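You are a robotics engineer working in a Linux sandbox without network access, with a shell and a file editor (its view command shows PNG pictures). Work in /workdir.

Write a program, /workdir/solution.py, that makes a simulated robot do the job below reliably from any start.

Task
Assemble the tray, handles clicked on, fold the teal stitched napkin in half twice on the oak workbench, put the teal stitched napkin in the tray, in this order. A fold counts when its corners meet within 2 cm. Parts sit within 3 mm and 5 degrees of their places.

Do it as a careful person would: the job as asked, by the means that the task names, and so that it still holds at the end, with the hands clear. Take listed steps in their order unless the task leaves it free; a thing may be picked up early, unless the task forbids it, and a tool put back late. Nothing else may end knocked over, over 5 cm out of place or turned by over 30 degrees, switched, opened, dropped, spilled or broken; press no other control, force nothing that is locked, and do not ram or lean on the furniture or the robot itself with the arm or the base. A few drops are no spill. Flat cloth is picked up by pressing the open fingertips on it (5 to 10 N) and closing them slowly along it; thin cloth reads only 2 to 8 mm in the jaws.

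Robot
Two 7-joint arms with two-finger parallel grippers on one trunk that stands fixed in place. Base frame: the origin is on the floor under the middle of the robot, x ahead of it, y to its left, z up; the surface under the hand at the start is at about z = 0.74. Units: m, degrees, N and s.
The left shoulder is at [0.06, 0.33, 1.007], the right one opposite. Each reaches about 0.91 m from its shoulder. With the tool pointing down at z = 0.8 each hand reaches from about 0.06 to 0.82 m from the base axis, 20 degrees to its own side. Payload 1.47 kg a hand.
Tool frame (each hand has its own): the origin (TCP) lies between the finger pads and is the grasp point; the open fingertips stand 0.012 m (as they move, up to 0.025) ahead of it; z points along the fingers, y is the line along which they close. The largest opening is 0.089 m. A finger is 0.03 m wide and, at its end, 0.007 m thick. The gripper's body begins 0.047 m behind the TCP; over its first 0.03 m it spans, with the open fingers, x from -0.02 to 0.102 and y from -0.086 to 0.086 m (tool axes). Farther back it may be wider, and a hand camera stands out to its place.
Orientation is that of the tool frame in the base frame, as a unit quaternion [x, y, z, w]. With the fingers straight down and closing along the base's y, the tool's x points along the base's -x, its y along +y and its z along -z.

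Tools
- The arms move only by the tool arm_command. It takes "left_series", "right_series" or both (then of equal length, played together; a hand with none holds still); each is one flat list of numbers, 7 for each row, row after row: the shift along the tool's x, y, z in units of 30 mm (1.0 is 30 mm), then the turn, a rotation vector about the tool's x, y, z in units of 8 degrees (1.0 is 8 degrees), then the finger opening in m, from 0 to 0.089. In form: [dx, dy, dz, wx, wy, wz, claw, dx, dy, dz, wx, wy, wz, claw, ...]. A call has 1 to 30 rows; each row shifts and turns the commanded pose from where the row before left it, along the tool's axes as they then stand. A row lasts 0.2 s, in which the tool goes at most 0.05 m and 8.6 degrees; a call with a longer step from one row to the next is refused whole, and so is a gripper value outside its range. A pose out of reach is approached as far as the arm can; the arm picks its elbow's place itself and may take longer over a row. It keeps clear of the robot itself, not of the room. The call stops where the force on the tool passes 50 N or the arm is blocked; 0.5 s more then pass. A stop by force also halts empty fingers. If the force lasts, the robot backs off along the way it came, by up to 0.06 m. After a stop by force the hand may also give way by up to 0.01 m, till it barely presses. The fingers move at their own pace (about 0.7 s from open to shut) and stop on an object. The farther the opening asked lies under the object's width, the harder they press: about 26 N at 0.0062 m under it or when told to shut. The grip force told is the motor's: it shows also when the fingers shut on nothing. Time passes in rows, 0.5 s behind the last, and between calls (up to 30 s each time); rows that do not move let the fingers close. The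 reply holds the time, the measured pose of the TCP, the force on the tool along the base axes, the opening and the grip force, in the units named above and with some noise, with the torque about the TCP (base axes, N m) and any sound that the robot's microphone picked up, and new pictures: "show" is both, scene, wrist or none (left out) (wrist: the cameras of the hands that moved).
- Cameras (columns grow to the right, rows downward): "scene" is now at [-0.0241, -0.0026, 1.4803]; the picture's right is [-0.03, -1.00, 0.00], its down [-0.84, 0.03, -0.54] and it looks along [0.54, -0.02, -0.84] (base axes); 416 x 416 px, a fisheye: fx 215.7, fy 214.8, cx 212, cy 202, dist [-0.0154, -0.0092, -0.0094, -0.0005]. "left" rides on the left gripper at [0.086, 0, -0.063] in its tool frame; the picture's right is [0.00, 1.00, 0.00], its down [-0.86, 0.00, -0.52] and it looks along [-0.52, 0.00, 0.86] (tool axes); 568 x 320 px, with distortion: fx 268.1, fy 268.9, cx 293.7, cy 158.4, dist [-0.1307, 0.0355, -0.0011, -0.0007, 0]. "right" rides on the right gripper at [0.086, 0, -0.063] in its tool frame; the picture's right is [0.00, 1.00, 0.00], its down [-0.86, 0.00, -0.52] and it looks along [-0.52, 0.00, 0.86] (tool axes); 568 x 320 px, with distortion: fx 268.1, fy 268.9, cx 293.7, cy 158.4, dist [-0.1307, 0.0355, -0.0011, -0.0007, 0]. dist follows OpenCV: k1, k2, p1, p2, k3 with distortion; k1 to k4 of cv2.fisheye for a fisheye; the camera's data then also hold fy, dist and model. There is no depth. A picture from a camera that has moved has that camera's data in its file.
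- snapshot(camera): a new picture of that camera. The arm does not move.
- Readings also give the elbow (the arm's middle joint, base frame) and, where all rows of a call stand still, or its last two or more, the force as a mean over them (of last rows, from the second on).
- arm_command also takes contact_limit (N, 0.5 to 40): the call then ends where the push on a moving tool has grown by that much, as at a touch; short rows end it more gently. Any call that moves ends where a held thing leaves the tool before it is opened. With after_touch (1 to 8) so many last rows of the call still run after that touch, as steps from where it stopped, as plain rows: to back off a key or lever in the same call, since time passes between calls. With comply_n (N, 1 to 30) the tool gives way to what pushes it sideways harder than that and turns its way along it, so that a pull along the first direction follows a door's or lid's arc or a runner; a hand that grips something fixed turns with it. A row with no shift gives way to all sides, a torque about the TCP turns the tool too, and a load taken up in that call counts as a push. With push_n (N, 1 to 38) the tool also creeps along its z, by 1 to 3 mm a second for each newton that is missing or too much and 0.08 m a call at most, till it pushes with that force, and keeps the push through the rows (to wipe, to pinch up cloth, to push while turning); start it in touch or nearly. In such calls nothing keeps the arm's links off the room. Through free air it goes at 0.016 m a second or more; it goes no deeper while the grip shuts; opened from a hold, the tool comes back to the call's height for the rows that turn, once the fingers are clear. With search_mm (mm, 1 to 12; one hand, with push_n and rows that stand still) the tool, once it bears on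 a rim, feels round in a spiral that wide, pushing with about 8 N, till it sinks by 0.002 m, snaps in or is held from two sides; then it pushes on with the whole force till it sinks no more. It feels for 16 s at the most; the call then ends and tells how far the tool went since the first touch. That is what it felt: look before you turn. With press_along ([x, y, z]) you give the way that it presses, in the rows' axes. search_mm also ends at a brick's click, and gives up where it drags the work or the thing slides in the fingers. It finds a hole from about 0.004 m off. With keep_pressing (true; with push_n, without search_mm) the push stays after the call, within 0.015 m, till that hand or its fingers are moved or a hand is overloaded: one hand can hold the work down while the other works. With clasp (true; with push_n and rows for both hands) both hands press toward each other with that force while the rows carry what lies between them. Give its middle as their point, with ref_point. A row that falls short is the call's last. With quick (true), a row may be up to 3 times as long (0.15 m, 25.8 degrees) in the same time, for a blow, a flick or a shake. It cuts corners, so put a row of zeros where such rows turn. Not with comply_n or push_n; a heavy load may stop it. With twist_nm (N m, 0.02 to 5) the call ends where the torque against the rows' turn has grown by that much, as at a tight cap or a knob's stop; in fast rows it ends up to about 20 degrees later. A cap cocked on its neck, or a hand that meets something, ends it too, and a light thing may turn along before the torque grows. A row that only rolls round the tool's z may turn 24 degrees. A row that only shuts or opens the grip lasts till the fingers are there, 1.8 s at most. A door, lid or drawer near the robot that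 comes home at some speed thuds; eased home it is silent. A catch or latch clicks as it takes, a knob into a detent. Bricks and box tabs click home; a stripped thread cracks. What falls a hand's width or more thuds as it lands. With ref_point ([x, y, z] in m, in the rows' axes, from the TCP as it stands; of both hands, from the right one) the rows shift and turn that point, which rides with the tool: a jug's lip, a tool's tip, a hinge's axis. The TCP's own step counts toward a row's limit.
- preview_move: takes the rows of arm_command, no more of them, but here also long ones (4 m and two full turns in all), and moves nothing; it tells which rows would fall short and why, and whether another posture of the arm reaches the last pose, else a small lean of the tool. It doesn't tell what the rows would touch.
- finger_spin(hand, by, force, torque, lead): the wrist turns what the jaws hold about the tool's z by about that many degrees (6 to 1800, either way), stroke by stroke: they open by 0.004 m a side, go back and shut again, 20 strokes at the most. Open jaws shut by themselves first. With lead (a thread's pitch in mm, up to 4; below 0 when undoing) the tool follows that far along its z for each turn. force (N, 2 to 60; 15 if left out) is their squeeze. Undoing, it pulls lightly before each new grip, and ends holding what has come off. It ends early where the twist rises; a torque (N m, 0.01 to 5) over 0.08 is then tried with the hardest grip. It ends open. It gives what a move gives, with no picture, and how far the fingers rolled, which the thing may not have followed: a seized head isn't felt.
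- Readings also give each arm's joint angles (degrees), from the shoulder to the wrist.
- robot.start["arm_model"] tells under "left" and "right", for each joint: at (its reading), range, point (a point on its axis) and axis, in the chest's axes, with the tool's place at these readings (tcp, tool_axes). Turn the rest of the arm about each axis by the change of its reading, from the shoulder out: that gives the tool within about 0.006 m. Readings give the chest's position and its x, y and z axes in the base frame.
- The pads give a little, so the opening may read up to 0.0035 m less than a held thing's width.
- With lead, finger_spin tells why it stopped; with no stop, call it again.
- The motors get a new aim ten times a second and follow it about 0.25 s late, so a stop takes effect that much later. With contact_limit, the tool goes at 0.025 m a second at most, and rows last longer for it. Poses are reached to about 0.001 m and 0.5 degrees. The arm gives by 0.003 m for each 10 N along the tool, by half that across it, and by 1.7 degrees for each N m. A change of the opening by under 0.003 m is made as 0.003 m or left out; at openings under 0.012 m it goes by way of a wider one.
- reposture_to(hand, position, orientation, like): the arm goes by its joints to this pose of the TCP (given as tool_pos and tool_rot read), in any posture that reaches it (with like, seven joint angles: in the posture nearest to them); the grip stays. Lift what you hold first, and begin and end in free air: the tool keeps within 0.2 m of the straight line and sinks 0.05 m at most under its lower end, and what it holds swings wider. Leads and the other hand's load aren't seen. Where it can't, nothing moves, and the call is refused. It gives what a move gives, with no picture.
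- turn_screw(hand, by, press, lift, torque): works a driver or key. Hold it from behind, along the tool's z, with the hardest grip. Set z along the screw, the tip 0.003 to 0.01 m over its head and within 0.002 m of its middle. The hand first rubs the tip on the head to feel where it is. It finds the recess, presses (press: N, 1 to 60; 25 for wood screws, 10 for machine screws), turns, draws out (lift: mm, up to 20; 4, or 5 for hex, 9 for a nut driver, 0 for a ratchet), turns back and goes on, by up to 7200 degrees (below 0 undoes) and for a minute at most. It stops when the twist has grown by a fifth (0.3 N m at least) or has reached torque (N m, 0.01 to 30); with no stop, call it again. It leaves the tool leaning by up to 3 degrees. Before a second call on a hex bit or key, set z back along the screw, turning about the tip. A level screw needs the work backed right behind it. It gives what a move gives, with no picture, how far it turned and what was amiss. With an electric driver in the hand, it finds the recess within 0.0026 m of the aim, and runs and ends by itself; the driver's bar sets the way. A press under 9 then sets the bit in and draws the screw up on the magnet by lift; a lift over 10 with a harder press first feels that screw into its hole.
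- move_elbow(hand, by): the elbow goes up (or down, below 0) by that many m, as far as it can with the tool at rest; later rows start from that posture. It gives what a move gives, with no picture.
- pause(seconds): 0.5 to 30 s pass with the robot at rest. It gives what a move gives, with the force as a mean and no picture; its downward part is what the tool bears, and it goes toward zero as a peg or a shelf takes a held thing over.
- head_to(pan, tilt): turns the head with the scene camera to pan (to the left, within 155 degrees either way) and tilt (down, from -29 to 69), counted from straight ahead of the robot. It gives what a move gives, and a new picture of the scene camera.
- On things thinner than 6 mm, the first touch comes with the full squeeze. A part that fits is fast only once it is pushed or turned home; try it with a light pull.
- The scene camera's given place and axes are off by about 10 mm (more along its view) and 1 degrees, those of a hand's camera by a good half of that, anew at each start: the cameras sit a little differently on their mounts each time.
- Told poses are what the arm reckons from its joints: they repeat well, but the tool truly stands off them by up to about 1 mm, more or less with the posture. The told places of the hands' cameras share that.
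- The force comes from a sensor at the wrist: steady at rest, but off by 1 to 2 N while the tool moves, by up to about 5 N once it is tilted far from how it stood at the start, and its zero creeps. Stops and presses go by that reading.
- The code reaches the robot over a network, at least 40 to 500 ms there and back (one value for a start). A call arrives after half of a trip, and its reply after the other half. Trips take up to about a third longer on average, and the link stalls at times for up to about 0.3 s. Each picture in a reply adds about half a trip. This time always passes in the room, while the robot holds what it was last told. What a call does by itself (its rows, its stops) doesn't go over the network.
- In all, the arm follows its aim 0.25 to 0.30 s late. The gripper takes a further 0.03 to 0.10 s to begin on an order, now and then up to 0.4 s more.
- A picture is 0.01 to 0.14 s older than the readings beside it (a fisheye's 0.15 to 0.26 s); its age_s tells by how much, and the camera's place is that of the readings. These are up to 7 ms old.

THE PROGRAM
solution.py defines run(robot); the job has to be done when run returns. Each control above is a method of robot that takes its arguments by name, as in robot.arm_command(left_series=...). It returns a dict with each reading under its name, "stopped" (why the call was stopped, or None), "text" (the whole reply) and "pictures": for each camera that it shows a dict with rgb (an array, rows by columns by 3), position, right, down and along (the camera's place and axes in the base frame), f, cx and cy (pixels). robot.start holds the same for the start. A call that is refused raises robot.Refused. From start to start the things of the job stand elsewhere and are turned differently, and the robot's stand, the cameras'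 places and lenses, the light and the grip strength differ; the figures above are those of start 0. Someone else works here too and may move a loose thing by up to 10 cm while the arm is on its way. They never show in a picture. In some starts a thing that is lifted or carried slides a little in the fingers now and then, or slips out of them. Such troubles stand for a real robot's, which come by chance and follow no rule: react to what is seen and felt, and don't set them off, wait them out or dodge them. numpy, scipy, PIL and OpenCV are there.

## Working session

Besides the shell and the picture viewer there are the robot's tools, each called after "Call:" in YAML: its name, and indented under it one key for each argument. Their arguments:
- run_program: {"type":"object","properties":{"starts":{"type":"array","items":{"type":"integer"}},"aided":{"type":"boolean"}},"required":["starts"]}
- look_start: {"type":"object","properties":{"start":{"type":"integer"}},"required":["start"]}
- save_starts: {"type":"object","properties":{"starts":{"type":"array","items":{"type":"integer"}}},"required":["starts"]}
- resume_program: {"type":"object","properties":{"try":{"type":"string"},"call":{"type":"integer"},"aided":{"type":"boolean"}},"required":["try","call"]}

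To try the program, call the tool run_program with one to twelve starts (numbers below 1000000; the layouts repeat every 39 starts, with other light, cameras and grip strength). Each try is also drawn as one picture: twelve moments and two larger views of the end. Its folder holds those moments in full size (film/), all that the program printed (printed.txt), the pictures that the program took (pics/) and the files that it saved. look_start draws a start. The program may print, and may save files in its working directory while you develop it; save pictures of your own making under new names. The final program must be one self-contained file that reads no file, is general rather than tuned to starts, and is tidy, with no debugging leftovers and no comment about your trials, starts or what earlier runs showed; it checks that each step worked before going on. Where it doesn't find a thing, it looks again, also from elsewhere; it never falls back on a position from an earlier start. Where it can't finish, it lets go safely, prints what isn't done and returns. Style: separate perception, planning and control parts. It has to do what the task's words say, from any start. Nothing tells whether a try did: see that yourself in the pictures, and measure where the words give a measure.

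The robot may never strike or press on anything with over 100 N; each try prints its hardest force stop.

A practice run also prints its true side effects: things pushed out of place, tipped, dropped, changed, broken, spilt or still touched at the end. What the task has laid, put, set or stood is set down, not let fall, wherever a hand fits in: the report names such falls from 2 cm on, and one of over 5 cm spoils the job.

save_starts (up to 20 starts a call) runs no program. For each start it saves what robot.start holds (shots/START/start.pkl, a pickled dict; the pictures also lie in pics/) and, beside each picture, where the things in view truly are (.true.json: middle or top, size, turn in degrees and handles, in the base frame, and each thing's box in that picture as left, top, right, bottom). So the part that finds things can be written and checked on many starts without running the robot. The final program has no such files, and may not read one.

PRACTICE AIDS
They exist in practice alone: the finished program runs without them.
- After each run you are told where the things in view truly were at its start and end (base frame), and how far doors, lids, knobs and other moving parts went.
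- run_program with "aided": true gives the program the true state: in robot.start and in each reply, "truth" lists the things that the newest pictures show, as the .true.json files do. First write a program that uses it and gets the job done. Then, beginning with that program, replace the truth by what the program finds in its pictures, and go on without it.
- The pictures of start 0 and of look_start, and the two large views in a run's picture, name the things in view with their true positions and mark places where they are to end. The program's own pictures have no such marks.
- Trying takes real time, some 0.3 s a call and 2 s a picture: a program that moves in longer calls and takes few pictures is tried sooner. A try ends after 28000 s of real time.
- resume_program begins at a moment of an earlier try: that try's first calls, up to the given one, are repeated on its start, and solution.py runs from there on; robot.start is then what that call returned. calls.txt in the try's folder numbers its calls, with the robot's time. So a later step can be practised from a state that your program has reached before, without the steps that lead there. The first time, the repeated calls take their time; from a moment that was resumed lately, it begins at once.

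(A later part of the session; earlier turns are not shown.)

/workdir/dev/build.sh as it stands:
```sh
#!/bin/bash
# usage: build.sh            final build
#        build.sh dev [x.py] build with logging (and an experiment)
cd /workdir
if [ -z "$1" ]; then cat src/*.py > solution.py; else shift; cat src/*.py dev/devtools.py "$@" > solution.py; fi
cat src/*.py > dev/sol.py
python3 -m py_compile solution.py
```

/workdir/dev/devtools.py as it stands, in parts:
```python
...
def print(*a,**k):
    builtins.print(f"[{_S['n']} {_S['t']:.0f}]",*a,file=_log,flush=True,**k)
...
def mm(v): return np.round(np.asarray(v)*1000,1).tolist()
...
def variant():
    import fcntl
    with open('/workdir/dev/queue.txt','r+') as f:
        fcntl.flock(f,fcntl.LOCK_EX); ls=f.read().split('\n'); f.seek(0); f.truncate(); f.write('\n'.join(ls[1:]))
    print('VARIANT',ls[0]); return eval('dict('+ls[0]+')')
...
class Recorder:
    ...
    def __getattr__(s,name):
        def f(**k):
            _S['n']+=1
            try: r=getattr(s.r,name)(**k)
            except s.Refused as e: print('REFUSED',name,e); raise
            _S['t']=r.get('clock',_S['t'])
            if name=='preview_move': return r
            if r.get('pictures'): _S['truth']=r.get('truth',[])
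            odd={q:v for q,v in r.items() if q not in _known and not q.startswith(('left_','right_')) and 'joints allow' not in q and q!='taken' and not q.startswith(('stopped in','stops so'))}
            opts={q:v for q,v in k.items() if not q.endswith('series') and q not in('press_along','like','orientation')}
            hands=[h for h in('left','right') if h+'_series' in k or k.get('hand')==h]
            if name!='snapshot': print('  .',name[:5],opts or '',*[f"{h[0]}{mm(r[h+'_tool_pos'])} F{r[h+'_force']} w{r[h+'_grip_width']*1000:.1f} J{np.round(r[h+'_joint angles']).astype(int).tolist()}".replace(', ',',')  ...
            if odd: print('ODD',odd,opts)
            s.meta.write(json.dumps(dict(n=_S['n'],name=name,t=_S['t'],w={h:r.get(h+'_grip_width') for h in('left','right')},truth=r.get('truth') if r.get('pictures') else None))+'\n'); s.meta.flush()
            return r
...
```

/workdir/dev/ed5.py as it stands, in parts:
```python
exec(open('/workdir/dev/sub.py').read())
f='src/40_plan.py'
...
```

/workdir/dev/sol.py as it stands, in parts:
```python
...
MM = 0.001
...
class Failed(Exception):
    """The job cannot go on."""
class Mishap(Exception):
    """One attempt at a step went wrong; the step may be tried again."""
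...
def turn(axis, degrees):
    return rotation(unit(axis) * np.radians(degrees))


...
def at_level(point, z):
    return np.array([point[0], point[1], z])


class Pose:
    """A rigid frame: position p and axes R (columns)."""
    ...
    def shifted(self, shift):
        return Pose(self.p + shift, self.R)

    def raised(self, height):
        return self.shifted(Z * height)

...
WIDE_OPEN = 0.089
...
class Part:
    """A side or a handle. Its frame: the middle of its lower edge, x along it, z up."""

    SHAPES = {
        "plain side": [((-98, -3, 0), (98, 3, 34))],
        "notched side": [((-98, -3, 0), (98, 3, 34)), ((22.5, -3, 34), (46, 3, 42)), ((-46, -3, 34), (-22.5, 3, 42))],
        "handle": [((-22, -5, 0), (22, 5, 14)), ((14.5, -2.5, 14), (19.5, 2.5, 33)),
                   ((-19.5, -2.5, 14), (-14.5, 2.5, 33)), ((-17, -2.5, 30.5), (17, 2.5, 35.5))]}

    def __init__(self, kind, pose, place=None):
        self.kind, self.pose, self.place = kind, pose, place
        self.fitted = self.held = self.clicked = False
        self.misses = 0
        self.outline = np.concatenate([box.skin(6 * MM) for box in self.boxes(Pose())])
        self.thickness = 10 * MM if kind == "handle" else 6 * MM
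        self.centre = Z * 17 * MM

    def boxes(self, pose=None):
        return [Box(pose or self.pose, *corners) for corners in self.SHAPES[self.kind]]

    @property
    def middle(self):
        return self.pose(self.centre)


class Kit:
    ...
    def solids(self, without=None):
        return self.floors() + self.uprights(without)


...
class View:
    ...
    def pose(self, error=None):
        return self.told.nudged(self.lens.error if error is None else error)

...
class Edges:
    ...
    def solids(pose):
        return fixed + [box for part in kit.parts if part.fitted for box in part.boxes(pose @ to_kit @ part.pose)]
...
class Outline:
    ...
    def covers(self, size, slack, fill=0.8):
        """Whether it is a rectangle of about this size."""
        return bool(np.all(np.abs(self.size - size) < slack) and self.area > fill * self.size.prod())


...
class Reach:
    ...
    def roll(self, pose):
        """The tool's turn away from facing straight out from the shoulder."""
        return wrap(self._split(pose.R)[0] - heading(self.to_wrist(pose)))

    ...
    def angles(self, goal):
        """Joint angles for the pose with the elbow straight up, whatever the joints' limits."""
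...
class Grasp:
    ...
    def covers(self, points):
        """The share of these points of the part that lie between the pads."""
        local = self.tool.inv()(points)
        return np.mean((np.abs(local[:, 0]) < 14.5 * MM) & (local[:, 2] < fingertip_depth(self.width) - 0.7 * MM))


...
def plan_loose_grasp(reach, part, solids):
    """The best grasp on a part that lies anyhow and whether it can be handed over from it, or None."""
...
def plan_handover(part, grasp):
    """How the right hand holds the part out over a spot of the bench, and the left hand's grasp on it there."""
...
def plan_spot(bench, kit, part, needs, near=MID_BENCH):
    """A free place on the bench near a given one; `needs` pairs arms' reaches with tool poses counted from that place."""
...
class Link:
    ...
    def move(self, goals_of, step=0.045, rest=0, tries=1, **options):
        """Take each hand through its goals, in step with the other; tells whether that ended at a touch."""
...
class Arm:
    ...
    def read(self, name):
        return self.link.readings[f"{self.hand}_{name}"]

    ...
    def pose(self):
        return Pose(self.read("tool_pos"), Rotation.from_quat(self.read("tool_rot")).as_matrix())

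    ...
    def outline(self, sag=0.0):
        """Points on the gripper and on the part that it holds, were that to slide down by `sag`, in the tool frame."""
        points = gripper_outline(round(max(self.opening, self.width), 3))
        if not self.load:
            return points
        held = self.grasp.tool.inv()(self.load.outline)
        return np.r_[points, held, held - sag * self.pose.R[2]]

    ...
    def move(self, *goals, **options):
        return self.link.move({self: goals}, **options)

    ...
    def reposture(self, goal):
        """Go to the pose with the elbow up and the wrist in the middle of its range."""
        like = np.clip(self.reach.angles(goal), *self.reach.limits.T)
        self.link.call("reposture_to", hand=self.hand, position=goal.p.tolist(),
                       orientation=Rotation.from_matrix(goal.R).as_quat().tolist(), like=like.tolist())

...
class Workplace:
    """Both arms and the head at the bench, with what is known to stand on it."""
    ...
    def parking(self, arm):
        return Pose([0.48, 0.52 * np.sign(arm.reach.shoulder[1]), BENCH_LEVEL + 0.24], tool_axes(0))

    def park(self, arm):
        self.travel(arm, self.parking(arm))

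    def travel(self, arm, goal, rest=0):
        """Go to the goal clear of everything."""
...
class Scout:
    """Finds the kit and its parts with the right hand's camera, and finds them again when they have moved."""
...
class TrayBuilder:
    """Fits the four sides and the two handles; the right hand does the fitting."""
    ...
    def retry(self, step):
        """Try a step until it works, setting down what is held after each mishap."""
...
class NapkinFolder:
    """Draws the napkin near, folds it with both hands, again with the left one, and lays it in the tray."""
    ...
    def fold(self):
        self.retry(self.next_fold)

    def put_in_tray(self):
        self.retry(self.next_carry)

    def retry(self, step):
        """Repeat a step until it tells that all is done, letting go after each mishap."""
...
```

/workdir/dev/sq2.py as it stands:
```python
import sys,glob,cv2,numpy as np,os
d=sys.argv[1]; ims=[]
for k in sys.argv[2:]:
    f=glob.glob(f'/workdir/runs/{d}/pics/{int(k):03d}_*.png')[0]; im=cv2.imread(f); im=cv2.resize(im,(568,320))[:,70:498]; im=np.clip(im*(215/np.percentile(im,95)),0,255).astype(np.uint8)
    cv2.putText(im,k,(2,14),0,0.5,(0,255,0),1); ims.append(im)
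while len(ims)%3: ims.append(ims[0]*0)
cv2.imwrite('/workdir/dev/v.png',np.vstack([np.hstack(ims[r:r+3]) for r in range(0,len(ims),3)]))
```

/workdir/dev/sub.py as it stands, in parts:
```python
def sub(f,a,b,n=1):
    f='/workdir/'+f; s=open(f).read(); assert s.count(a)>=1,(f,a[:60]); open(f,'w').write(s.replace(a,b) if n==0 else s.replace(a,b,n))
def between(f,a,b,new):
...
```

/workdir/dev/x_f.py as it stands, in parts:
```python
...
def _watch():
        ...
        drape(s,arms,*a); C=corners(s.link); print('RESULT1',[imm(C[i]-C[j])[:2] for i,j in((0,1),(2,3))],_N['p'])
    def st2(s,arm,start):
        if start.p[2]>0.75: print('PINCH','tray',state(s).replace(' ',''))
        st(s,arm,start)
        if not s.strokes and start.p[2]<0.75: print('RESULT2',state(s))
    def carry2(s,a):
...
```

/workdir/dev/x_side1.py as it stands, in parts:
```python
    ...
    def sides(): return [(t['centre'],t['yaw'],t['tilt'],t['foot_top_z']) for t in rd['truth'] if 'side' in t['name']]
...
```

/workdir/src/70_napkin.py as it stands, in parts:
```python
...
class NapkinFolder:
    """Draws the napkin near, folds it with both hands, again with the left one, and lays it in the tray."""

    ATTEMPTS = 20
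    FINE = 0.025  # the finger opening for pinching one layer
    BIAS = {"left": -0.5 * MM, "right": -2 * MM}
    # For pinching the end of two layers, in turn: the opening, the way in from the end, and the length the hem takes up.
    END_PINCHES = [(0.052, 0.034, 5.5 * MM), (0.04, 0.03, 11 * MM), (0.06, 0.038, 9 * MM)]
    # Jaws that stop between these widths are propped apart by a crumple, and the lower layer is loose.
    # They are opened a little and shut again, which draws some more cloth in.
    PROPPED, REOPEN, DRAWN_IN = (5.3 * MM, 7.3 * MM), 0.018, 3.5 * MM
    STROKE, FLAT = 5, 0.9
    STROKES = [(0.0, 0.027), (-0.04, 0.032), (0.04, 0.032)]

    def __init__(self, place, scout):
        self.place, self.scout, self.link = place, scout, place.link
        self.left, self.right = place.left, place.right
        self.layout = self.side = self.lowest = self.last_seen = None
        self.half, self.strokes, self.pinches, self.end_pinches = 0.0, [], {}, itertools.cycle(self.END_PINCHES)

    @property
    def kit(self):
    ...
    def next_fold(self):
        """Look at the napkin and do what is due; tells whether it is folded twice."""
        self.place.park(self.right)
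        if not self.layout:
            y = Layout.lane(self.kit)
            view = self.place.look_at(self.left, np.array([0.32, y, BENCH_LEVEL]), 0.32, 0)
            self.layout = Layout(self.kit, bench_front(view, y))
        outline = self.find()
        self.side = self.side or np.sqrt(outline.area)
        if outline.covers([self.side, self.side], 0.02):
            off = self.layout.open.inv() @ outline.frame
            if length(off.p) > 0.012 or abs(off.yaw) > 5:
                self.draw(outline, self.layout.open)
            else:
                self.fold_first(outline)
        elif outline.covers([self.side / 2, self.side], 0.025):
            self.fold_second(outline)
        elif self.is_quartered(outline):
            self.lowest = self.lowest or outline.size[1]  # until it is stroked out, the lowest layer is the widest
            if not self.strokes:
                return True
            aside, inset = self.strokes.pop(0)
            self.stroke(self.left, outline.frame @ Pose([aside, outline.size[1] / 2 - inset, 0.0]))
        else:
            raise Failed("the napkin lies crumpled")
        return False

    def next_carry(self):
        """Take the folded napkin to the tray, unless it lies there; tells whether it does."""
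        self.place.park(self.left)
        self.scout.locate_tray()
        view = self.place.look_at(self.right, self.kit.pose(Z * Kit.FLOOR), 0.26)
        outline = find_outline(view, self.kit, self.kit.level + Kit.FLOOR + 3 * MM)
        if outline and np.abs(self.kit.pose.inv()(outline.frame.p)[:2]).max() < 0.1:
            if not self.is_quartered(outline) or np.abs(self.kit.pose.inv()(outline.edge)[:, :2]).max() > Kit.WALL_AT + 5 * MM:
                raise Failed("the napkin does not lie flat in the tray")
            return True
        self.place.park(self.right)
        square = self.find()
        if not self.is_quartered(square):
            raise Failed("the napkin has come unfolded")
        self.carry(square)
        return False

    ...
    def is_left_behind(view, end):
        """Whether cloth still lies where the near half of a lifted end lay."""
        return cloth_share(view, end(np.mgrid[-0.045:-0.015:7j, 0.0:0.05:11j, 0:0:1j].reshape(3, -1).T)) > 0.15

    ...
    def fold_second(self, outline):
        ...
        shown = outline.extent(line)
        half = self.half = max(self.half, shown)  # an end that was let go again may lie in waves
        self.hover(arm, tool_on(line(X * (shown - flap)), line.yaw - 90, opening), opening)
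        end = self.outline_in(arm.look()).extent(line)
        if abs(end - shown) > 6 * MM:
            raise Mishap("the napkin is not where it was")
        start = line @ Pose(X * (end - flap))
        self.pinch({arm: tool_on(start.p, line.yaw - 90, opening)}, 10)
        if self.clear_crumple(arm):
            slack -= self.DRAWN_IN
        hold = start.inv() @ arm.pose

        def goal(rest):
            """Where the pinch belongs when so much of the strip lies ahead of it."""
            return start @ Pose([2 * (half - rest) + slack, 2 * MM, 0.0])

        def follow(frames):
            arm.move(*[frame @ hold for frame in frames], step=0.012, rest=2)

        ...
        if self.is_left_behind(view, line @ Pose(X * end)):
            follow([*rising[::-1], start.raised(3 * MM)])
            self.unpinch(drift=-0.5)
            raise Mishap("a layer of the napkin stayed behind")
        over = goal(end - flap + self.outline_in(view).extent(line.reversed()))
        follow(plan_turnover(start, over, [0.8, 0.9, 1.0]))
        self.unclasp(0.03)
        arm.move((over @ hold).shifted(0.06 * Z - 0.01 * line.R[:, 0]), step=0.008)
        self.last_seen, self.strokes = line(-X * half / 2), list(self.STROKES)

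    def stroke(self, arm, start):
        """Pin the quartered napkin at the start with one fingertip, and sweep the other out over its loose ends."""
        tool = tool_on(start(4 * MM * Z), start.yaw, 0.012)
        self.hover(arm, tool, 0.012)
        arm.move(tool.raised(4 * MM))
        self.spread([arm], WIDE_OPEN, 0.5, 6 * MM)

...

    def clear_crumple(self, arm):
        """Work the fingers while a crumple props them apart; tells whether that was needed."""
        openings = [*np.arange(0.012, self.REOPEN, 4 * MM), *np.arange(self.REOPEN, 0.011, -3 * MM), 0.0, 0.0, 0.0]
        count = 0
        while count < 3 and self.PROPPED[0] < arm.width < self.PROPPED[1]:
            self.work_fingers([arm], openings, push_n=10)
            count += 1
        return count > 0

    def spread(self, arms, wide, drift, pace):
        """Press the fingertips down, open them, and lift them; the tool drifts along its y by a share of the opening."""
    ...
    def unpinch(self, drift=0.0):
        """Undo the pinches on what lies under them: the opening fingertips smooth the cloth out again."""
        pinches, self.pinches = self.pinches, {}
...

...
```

View /workdir/dev/v.png

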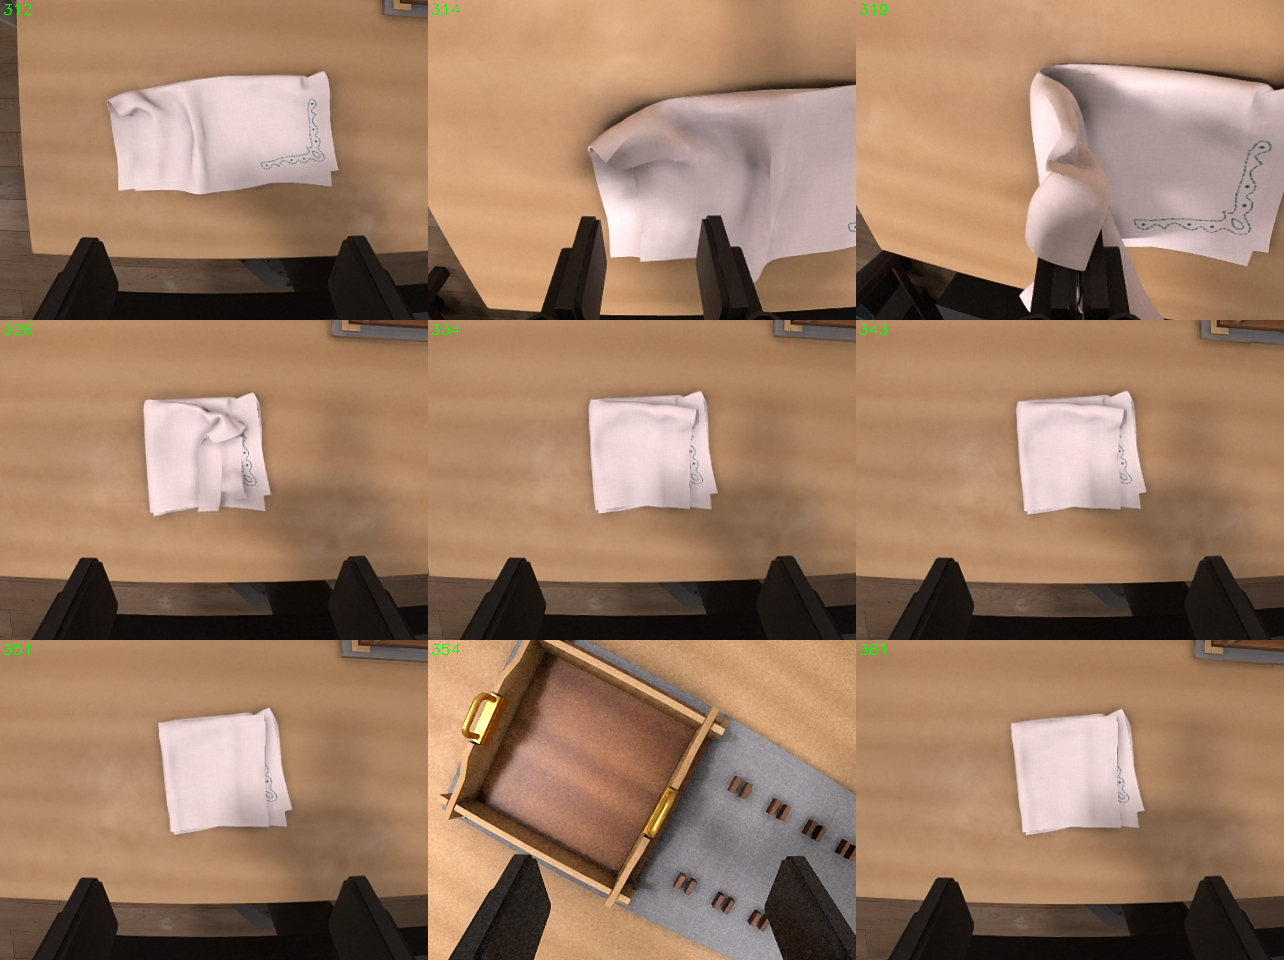

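```bash
cd /workdir && python3 dev/sq2.py 078_start2022 290 292 301 310 && python3 - <<'EOF'
import cv2,numpy as np
a=cv2.imread('/workdir/dev/v.png')[:,:1284]
f=[cv2.imread(f'/workdir/runs/078_start2023/film/{n}') for n in('10_287s.png','11_330s.png')]
print(f[0].shape)
f=[cv2.resize(x[100:330,40:380],(642,434)) for x in f]
cv2.imwrite('/workdir/dev/v.png',np.vstack([a,np.hstack(f)]))
EOF
ls runs/078_start2022/pics | grep png | tr '\n' ' ' | cut -c600-; cat src/35_cloth.py
```

```text
(400, 640, 3)
206_right.png 214_left.png 215_right.png 229_right.png 231_right.png 237_right.png 258_right.png 260_right.png 264_left.png 266_left.png 274_left.png 276_left.png 279_right.png 290_left.png 292_left.png 301_left.png 310_left.png 312_left.png 314_left.png 319_left.png 326_left.png 334_left.png 343_left.png 351_left.png 354_right.png 356_right.png 358_right.png 361_left.png 365_right.png 370_right.png 379_right.png 388_right.png 390_right.png 392_right.png 394_right.png 396_right.png 398_right.png 


# ======================================================================================
# Perception: the napkin
# ======================================================================================
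CLOTH_LEVEL = BENCH_LEVEL + 1.5 * MM


class Outline:
    """The napkin's rim as one view shows it, with the least rectangle round it (its x roughly ahead)."""

    def __init__(self, rim, is_edge):
        self.edge, self.is_whole = rim[is_edge], bool(is_edge.all())
        flat = rim[:, :2].astype(np.float32)
        centre, size, angle = cv2.minAreaRect(flat)
        quarters = round(angle / 90)
        self.frame = Pose([*centre, rim[0, 2]], turn(Z, angle - 90 * quarters))
        self.size = np.roll(size, quarters)
        self.area = cv2.contourArea(flat)

    def extent(self, ray, band=8 * MM):
        """How far the napkin reaches along the x axis of the frame `ray`."""
        points = ray.inv()(self.edge)
        along = points[(np.abs(points[:, 1]) < band) & (points[:, 0] > 0), 0]
        if len(along) < 4:
            raise Mishap("an edge of the napkin is not where it was")
        return np.median(along[along > along.max() - 4 * MM])

    def centred(self, ray):
        """The frame shifted along its x axis to midway between two edges."""
        return ray @ Pose(X * (self.extent(ray) - self.extent(ray.reversed())) / 2)

    def centre_line(self):
        """For a napkin halved towards the robot: the frame along its middle, parallel to its corners, x to the left."""
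        rays = [(self.frame @ Pose(Y * y)).reversed() for y in (-0.105, 0.105)]
        right, left = (ray(X * self.extent(ray)) for ray in rays)
        line = Pose((left + right) / 2, turn(Z, heading(left - right)))
        return self.centred(line @ Pose([0.0, -self.size[1] / 4, MM]))

    def is_shown_by(self, view):
        """Whether another view, as far as it sees the rim, shows the napkin just inside it and none just outside."""
        outward = unit((self.edge - self.frame.p) * [1, 1, 0]) * 0.012
        inner, outer = (points[view.sees(points)] for points in (self.edge - outward, self.edge + outward))
        return min(len(inner), len(outer)) > 10 and cloth_share(view, inner) > 0.7 and cloth_share(view, outer) < 0.3

    def covers(self, size, slack, fill=0.8):
        """Whether it is a rectangle of about this size."""
        return bool(np.all(np.abs(self.size - size) < slack) and self.area > fill * self.size.prod())


def cloth_mask(view, shade=0.3):
    red, blue, light = view.colours()
    return (blue - red > 0.27) & (light > -shade)


def cloth_share(view, points):
    """How many of these points the napkin covers in the view."""
    return sample(cloth_mask(view, 0.6).astype(np.float32), view.project(points)).mean()


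def find_outline(view, kit, level=CLOTH_LEVEL):
    """The outline of the broadest white patch in the view, or None."""
    board = view.silhouette(Box(kit.pose, *Kit.BOARD)) > view.silhouette(Box(kit.pose, *Kit.BASE))
    covered = grown(board, 2) | grown(sum(view.silhouette(box) for box in view.fingers), 4)
    white = (cloth_mask(view) & ~covered).astype(np.uint8)
    depth = cv2.distanceTransform(white, cv2.DIST_L2, 3)
    if depth.max() < 12:
        return None
    labels = cv2.connectedComponents(white)[1]
    patch = (labels == labels.flat[np.argmax(depth)]).astype(np.uint8)
    rim = cv2.findContours(patch, cv2.RETR_EXTERNAL, cv2.CHAIN_APPROX_NONE)[0][0][:, 0]
    return Outline(view.on_level(rim, level), view.inside(rim) & ~grown(covered, 1)[rim[:, 1], rim[:, 0]])


def bench_front(view, y):
    """How near to the robot the bench comes, at about this y."""
    red, blue, light = view.colours()
    bare, points = view.from_above((np.hypot(red, blue) < 0.15) & (light > -0.5), np.array([0.35, y, BENCH_LEVEL]), 0.25, 4 * MM)
    rows = np.flatnonzero((bare[:, 40:-40] > 0.5).mean(1) > 0.5)
    if len(rows) < 5:
        raise Mishap("the bench's edge is not in sight")
    return points[rows[0], 0, 0]
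```

View /workdir/dev/v.png

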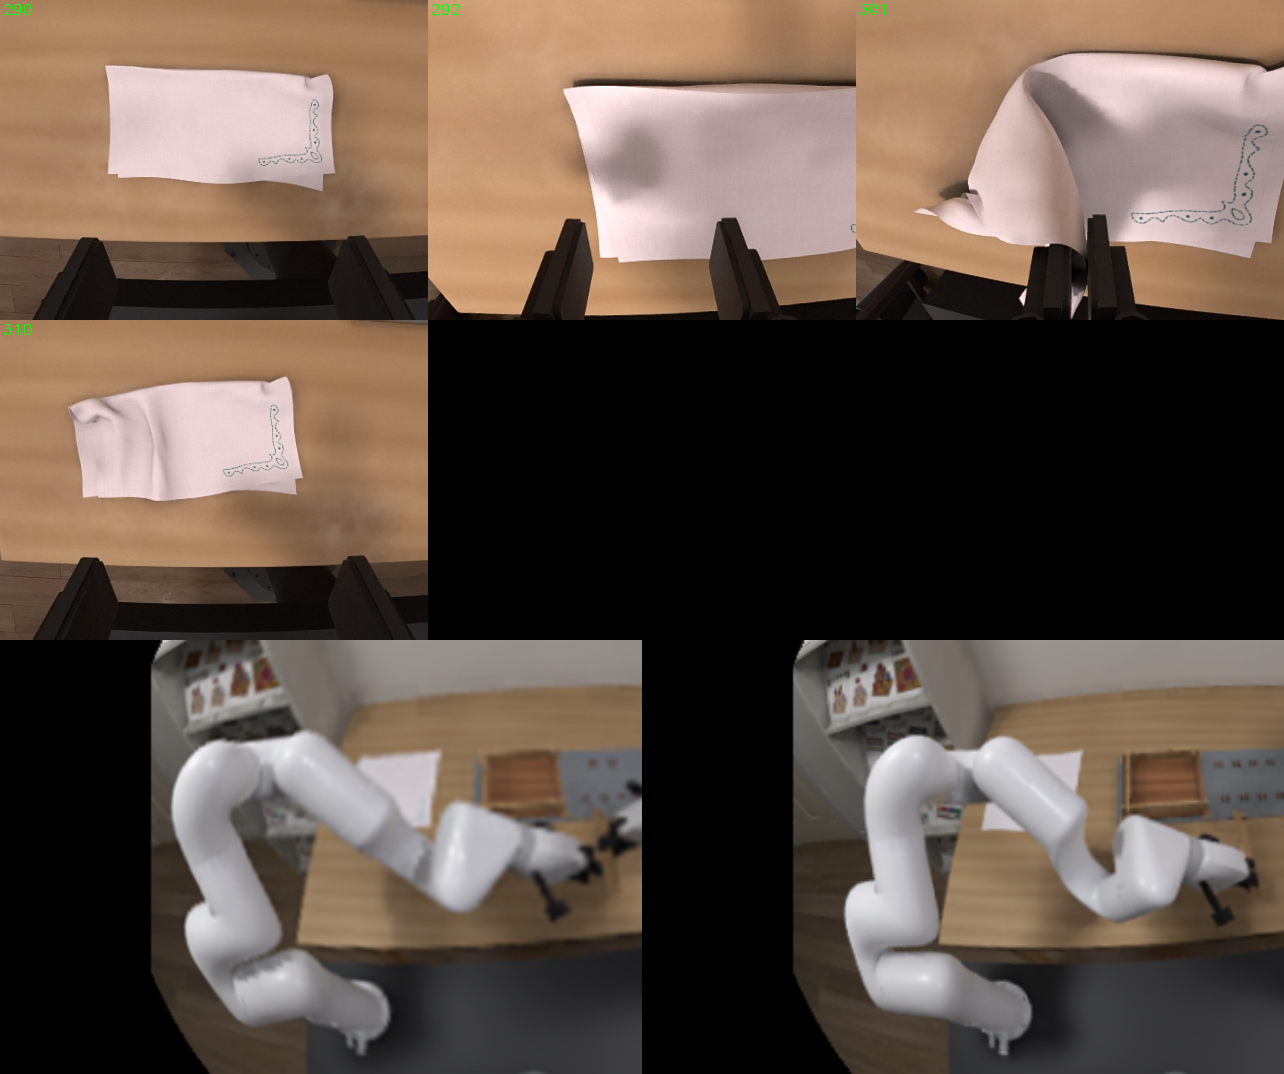

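```bash
cd /workdir && for f in runs/0[6-7]*_start*/log.txt; do l=$(grep -a "PINCH" $f | sed 's/.*PINCH //' | grep -v "^a\|tray" | tr '\n' ' '); n=$(echo "$l" | wc -w); if [ $n -gt 2 ]; then echo "$(echo $f | cut -d/ -f2) $l | $(grep -a RESULT2 $f | tail -1 | awk '{print $4}') $(grep -a RESULT3 $f | tail -1| awk '{print $4}')"; fi; done; echo; for f in runs/0[6-7]*_start*/log.txt; do grep -a "PINCH" $f | sed 's/.*PINCH //' | grep "/" ; done | wc -l; for f in runs/0[6-7]*_start*/log.txt; do grep -a "PINCH" $f | sed 's/.*PINCH //' | grep "/" ; done | sort -n | tr '\n' ' '; ls runs/073_start2005/pics | grep png | tail -32 | tr '\n' ' '
```

```text
064_start1003 w6.7 w6.5 w6.5 w5.9 5.7/0.50 w7.6 7.6/0.08  | 11 12
064_start1012 w6.7 w3.5 2.9/0.14  | 11 14
064_start1024 w6.6 w4.9 2.4/0.00  | 12 12
064_start1027 w6.5 w6.5 w5.8 w6.5 6.5/0.54 w4.7 2.5/0.08  | 7 9
064_start1030 w6.1 w4.8 3.2/0.00  | 13 12
065_start1002 w6.4 w2.9 2.3/0.00  | 9 9
065_start1010 w6.8 w5.6 w6.4 w6.4 6.0/0.70 w2.4 2.4/0.00  | 8 9
065_start1030 w6.4 w3.2 2.6/0.20 w2.9 2.6/0.00  | 13 26
066_start1001 w6.3 w2.8 2.4/0.00  | 12 
066_start1008 w6.8 w2.9 2.5/0.00  | 18 
066_start1033 w6.4 w6.4 w6.4 w6.9 6.4/0.68 w3.2 2.8/0.00  | 7 
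068_start1009 w6.7 w6.0 w6.5 w6.7 6.7/0.19 w6.0 w2.4 2.4/0.00  | 13 
068_start1033 w6.9 w6.9 w6.4 w6.9 6.9/0.58 w6.4 w2.8 2.3/0.00  | 17 
069_start1009 w6.0 w2.9 2.4/0.00  | 21 
069_start1013 w6.8 w2.8 2.4/0.00  | 17 
070_start1009 w6.7 w7.2 w6.7 w6.5 6.5/0.09  | 27 
070_start1013 w6.8 w3.6 2.4/0.00  | 14 
070_start1027 w4.3 2.5/0.16 w4.3 2.9/0.00  | 17 
070_start1033 w6.9 w6.4 w6.9 w6.9 6.9/0.57 w6.4 w6.0 w6.4 w6.4 3.9/0.00  | 13 
071_start1008 w6.8 w2.9 2.5/0.00  | 25 
071_start1012 w6.4 w4.5 2.9/0.09  | 12 
071_start1013 w6.8 w6.0 w6.4 w6.8 6.8/0.27 w6.4 w6.0 w2.4 2.4/0.00  | 14 
071_start1027 w4.3 2.5/0.26 w5.8 w3.2 3.2/0.00  | 21 
071_start1030 w3.8 3.2/0.25 w3.2 2.9/0.00  | 13 
071_start1033 w6.4 w2.8 2.3/0.00  | 12 
072_start1020 w6.5 w4.9 2.3/0.01  | 11 10
072_start1026 w6.8 w2.4 2.4/0.00  | 12 26
072_start1029 w6.8 w4.4 2.4/0.00  | 20 24
076_start1033 w6.4 w6.0 w6.4 w6.4 6.4/0.60 w6.4 w2.8 2.3/0.00  | 10 11
077_start1009 w6.0 w2.9 2.9/0.00  | 17 16
077_start1013 w6.8 w6.4 w6.4 w6.4 6.0/0.54 w6.4 w2.4 2.4/0.00  | 15 19

128
2.3/0.00 2.3/0.00 2.3/0.00 2.3/0.00 2.3/0.00 2.3/0.00 2.3/0.00 2.3/0.00 2.3/0.00 2.3/0.00 2.3/0.00 2.3/0.00 2.3/0.00 2.3/0.00 2.3/0.01 2.3/0.03 2.3/0.03 2.4/0.00 2.4/0.00 2.4/0.00 2.4/0.00 2.4/0.00 2.4/0.00 2.4/0.00 2.4/0.00 2.4/0.00 2.4/0.00 2.4/0.00 2.4/0.00 2.4/0.00 2.4/0.00 2.4/0.00 2.4/0.00 2.4/0.00 2.4/0.00 2.4/0.00 2.4/0.00 2.4/0.00 2.4/0.00 2.4/0.00 2.4/0.00 2.4/0.00 2.4/0.00 2.4/0.00 2.4/0.00 2.4/0.00 2.4/0.00 2.4/0.00 2.4/0.00 2.4/0.00 2.4/0.00 2.4/0.00 2.4/0.01 2.4/0.01 2.4/0.01 2.4/0.03 2.4/0.04 2.4/0.04 2.4/0.05 2.4/0.05 2.4/0.05 2.4/0.05 2.4/0.06 2.4/0.07 2.4/0.07 2.4/0.08 2.4/0.11 2.4/0.13 2.4/0.14 2.4/0.14 2.5/0.00 2.5/0.00 2.5/0.00 2.5/0.00 2.5/0.00 2.5/0.00 2.5/0.01 2.5/0.01 2.5/0.02 2.5/0.02 2.5/0.08 2.5/0.14 2.5/0.16 2.5/0.26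 2.6/0.00 2.6/0.20 2.8/0.00 2.9/0.00 2.9/0.00 2.9/0.00 2.9/0.09 2.9/0.11 2.9/0.14 2.9/0.14 3.0/0.01 3.2/0.00 3.2/0.00 3.2/0.00 3.2/0.00 3.2/0.00 3.2/0.00 3.2/0.00 3.2/0.00 3.2/0.01 3.2/0.04 3.2/0.04 3.2/0.05 3.2/0.07 3.2/0.07 3.2/0.07 3.2/0.09 3.2/0.10 3.2/0.13 3.2/0.25 3.5/0.01 3.9/0.00 5.7/0.50 6.0/0.54 6.0/0.70 6.4/0.60 6.4/0.68 6.5/0.09 6.5/0.54 6.7/0.19 6.8/0.27 6.9/0.57 6.9/0.58 7.6/0.08 255_right.png 271_right.png 273_right.png 279_left.png 281_left.png 283_left.png 292_left.png 294_left.png 296_left.png 298_right.png 309_left.png 311_left.png 317_left.png 325_left.png 327_left.png 334_left.png 340_left.png 349_left.png 357_left.png 366_left.png 369_right.png 371_right.png 373_right.png 376_left.png 379_right.png 385_right.png 394_right.png 396_right.png 398_right.png 400_right.png 402_right.png 404_right.png 
```

```bash
cd /workdir && cat > /tmp/e1.py <<'EOF'
exec(open('/workdir/dev/sub.py').read())
f='src/70_napkin.py'
sub(f,"    ATTEMPTS = 20\n","    ATTEMPTS = 36\n")
sub(f,"""    STROKES = [(0.0, 0.027), (-0.04, 0.032), (0.04, 0.032)]
""","""    # Where strokes begin, ahead of the napkin's middle and in from its left edge, and whether they go right or left.
    HEM_STROKES = [(0.0, 0.027, 1), (-0.04, 0.032, 1), (0.04, 0.032, 1)]
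    STRIP_STROKES = [(ahead, inset, -1) for inset in (0.125, 0.06) for ahead in (0.0, 0.038, -0.038)]
""")
between(f,"        elif outline.covers([self.side / 2, self.side], 0.025):","    def next_carry",
"""            return False
        is_quartered = self.is_quartered(outline)
        if is_quartered:
            self.lowest = self.lowest or outline.size[1]  # until it is stroked out, the lowest layer is the widest
        elif not outline.covers([self.side / 2, self.side], [0.025, 0.045]):
            raise Failed("the napkin lies crumpled")
        if self.strokes:
            ahead, inset, way = self.strokes.pop(0)
            self.stroke(self.left, outline.frame @ Pose([ahead, outline.size[1] / 2 - inset, 0.0]), way)
        elif is_quartered:
            return True
        else:
            self.fold_second(outline)
        return False

""")
sub(f,".reshape(3, -1).T)) > 0.15",".reshape(3, -1).T)) > 0.35")
sub(f,"""        if self.clear_crumple(arm):
            slack -= self.DRAWN_IN
""","""        self.strokes = list(self.STRIP_STROKES)  # due if the end has to be let go again
        if self.clear_crumple(arm):
            slack -= self.DRAWN_IN
        if self.is_propped(arm):
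            self.unpinch(drift=-0.5)
            raise Mishap("the fingers got no hold of the napkin's lower layer")
""")
sub(f,"list(self.STROKES)","list(self.HEM_STROKES)")
sub(f,'''    def stroke(self, arm, start):
        """Pin the quartered napkin at the start with one fingertip, and sweep the other out over its loose ends."""''','''    def stroke(self, arm, start, way=1):
        """Pin the napkin at the start with one fingertip, and sweep the other away from it."""''')
sub(f,"self.spread([arm], WIDE_OPEN, 0.5, 6 * MM)","self.spread([arm], WIDE_OPEN, 0.5 * way, 6 * MM)")
sub(f,"while count < 3 and self.PROPPED[0] < arm.width < self.PROPPED[1]:","while count < 3 and self.is_propped(arm):")
sub(f,"    def clear_crumple(self, arm):","""    def is_propped(self, arm):
        return self.PROPPED[0] < arm.width < self.PROPPED[1]

    def clear_crumple(self, arm):""")
EOF
cat dev/sub.py; python3 /tmp/e1.py && sed -n 50,85p src/70_napkin.py; cat dev/fin.sh; cat dev/x_n2.py 2>/dev/null
```

```text
def sub(f,a,b,n=1):
    f='/workdir/'+f; s=open(f).read(); assert s.count(a)>=1,(f,a[:60]); open(f,'w').write(s.replace(a,b) if n==0 else s.replace(a,b,n))
def between(f,a,b,new):
    f='/workdir/'+f; s=open(f).read(); i=s.index(a); j=s.index(b,i) if b else len(s); open(f,'w').write(s[:i]+new+s[j:])
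        raise Failed(reason)

    def next_fold(self):
        """Look at the napkin and do what is due; tells whether it is folded twice."""
        self.place.park(self.right)
        if not self.layout:
            y = Layout.lane(self.kit)
            view = self.place.look_at(self.left, np.array([0.32, y, BENCH_LEVEL]), 0.32, 0)
            self.layout = Layout(self.kit, bench_front(view, y))
        outline = self.find()
        self.side = self.side or np.sqrt(outline.area)
        if outline.covers([self.side, self.side], 0.02):
            off = self.layout.open.inv() @ outline.frame
            if length(off.p) > 0.012 or abs(off.yaw) > 5:
                self.draw(outline, self.layout.open)
            else:
                self.fold_first(outline)
            return False
        is_quartered = self.is_quartered(outline)
        if is_quartered:
            self.lowest = self.lowest or outline.size[1]  # until it is stroked out, the lowest layer is the widest
        elif not outline.covers([self.side / 2, self.side], [0.025, 0.045]):
            raise Failed("the napkin lies crumpled")
        if self.strokes:
            ahead, inset, way = self.strokes.pop(0)
            self.stroke(self.left, outline.frame @ Pose([ahead, outline.size[1] / 2 - inset, 0.0]), way)
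        elif is_quartered:
            return True
        else:
            self.fold_second(outline)
        return False

    def next_carry(self):
        """Take the folded napkin to the tray, unless it lies there; tells whether it does."""
        self.place.park(self.left)
        self.scout.locate_tray()
#!/bin/bash
# fin.sh NNN : one block per start of a full run
for d in /workdir/runs/$1_start*; do python3 - $d <<'P'
import sys,re
d=sys.argv[1]; R=[l.rstrip() for l in open(d+'/log.txt')]
out=[]
for l in R:
    m=re.match(r'\[(\d+) \d+\] (.*)',l)
    if not m: continue
    n,t=m.groups(); t=t.replace(', ',',')
    if t.startswith(('Mishap','Stopped','CRASH','While')): out.append(f"[{n}]"+t.replace('Mishap: ','')[:80])
    elif t.startswith('ODD') and 'snap' not in t: out.append(f"[{n}]"+t[4:40])
    elif t.startswith('PINCH'): out.append(t[6:])
    elif t.startswith('RESULT2'): out.append('B'+t.split()[1])
    elif t.startswith('RESULT3'): out.append('T'+t[8:])
    elif t.startswith('Done'): out.append('DONE')
    elif t.startswith('< find_side'): out.append(f"[{n}]fs"+t[18:22])
    elif t.startswith(('< plan_push','< stand_aside','< reseat')): out.append(f"[{n}]"+t.split()[1])
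print(d.split('start')[1]+':',' '.join(out))
P
done
def experiment(robot):
    place=Workplace(robot); scout=Scout(place); tray,N=TrayBuilder(place,scout),NapkinFolder(place,scout)
    for arm in (place.left,place.right): arm.reposture(place.parking(arm))
    tray.retry(scout.find_kit); tray.retry(scout.calibrate_left)
    try: N.fold(); N.put_in_tray(); print('Done')
    except Failed as e: print('Stopped',e)
NapkinFolder.FLAT=2
_pc=plan_carry
def plan_carry(reach,sq,low,kit): return _pc(reach,sq,low+0.002,kit)
```

```bash
cd /workdir && cat > dev/x_n3.py <<'EOF'
def hand_test(place,scout,tray):
    kit=place.kit; side=kit.sides[3]; arm,helper=place.right,place.left
    import copy
    for yaw,flip in ((0,90),(0,-90),(180,90),(30,90),(-30,-90),(70,90),(-70,90),(110,-90)):
        part=Part('notched side',Pose(kit.pose([-0.2,-0.2,0.003]),turn(Z,yaw)@turn(X,flip)))
        plan=plan_loose_grasp(arm.reach,part,place.solids())
        if not plan or not plan[1]: print('HAND',yaw,flip,'no plan'); continue
        grasp=plan[0]; held,second=plan_handover(part,grasp)
        needs=[(arm.reach,held@grasp.tool),(helper.reach,held@second.tool)]
        part.pose=held.shifted(plan_spot(scout.bench,kit,part,needs))
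        try:
            place.travel(arm,part.pose@grasp.tool)
            tool=part.pose@second.tool; ready=tool.shifted(-0.06*tool.R[:,2]); helper.opening=second.opening
            place.travel(helper,ready.shifted([0,0.04,0])); helper.move(ready,rest=2); helper.move(tool)
            print('HAND',yaw,flip,mm(tool.p),'roll',round(helper.reach.roll(tool)),'J',np.round(helper.read('joint angles')).tolist(),'nom',np.round(helper.reach.angles(tool)).tolist())
            arm.move(arm.pose.shifted(-0.05*arm.pose.R[:,2]),arm.pose.shifted([0.0,-0.16,0.08]))
            up=Pose(at_level(part.pose.p,0.775),turn(Z,held.yaw))@second.tool
            helper.move(up,rest=2); print('HAND up',np.round(helper.read('joint angles')).tolist())
        except Mishap as m: print('HAND mishap',m,np.round(helper.read('joint angles')).tolist())
        try:
            helper.move(helper.pose.raised(0.055))
        except Mishap: pass
        place.park(helper); print('HAND parked',np.round(helper.read('joint angles')).tolist())
def experiment(robot):
    v=variant()
    place=Workplace(robot); scout=Scout(place); tray,N=TrayBuilder(place,scout),NapkinFolder(place,scout)
    for arm in (place.left,place.right): arm.reposture(place.parking(arm))
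    tray.retry(scout.find_kit); tray.retry(scout.calibrate_left)
    if v.get('hand'): return hand_test(place,scout,tray)
    lb=NapkinFolder.is_left_behind; un=NapkinFolder.unpinch; st={'n':0}
    def un2(s,*a,**k): st['n']+=1; return un(s,*a,**k)
    NapkinFolder.unpinch=un2
    if v.get('lift'): NapkinFolder.is_left_behind=lambda s,view,end: lb(s,view,end) or st['n']==0
    if v.get('prop'):
        ip=NapkinFolder.is_propped
        NapkinFolder.is_propped=lambda s,arm: ip(s,arm) or (st['n']==0 and sys._getframe(1).f_code.co_name=='fold_second')
    try: N.fold(); N.put_in_tray(); print('Done')
    except Failed as e: print('Stopped',e)
EOF
sed -i 's/def st2(s,arm,start):/def st2(s,arm,start,way=1):/; s/        st(s,arm,start)$/        st(s,arm,start,way)/; s/if not s.strokes and start.p\[2\]<0.75:/if not s.strokes and start.p[2]<0.75 and way>0:/' dev/x_f.py
printf 'hand=1\nprop=1\nprop=1\nprop=1\nprop=1\nprop=1\nlift=1\nlift=1\nprop=1\nprop=1\nprop=1\nprop=1\n' > dev/queue.txt; dev/build.sh dev dev/x_f.py dev/x_n3.py
```

```text
(no output)
```

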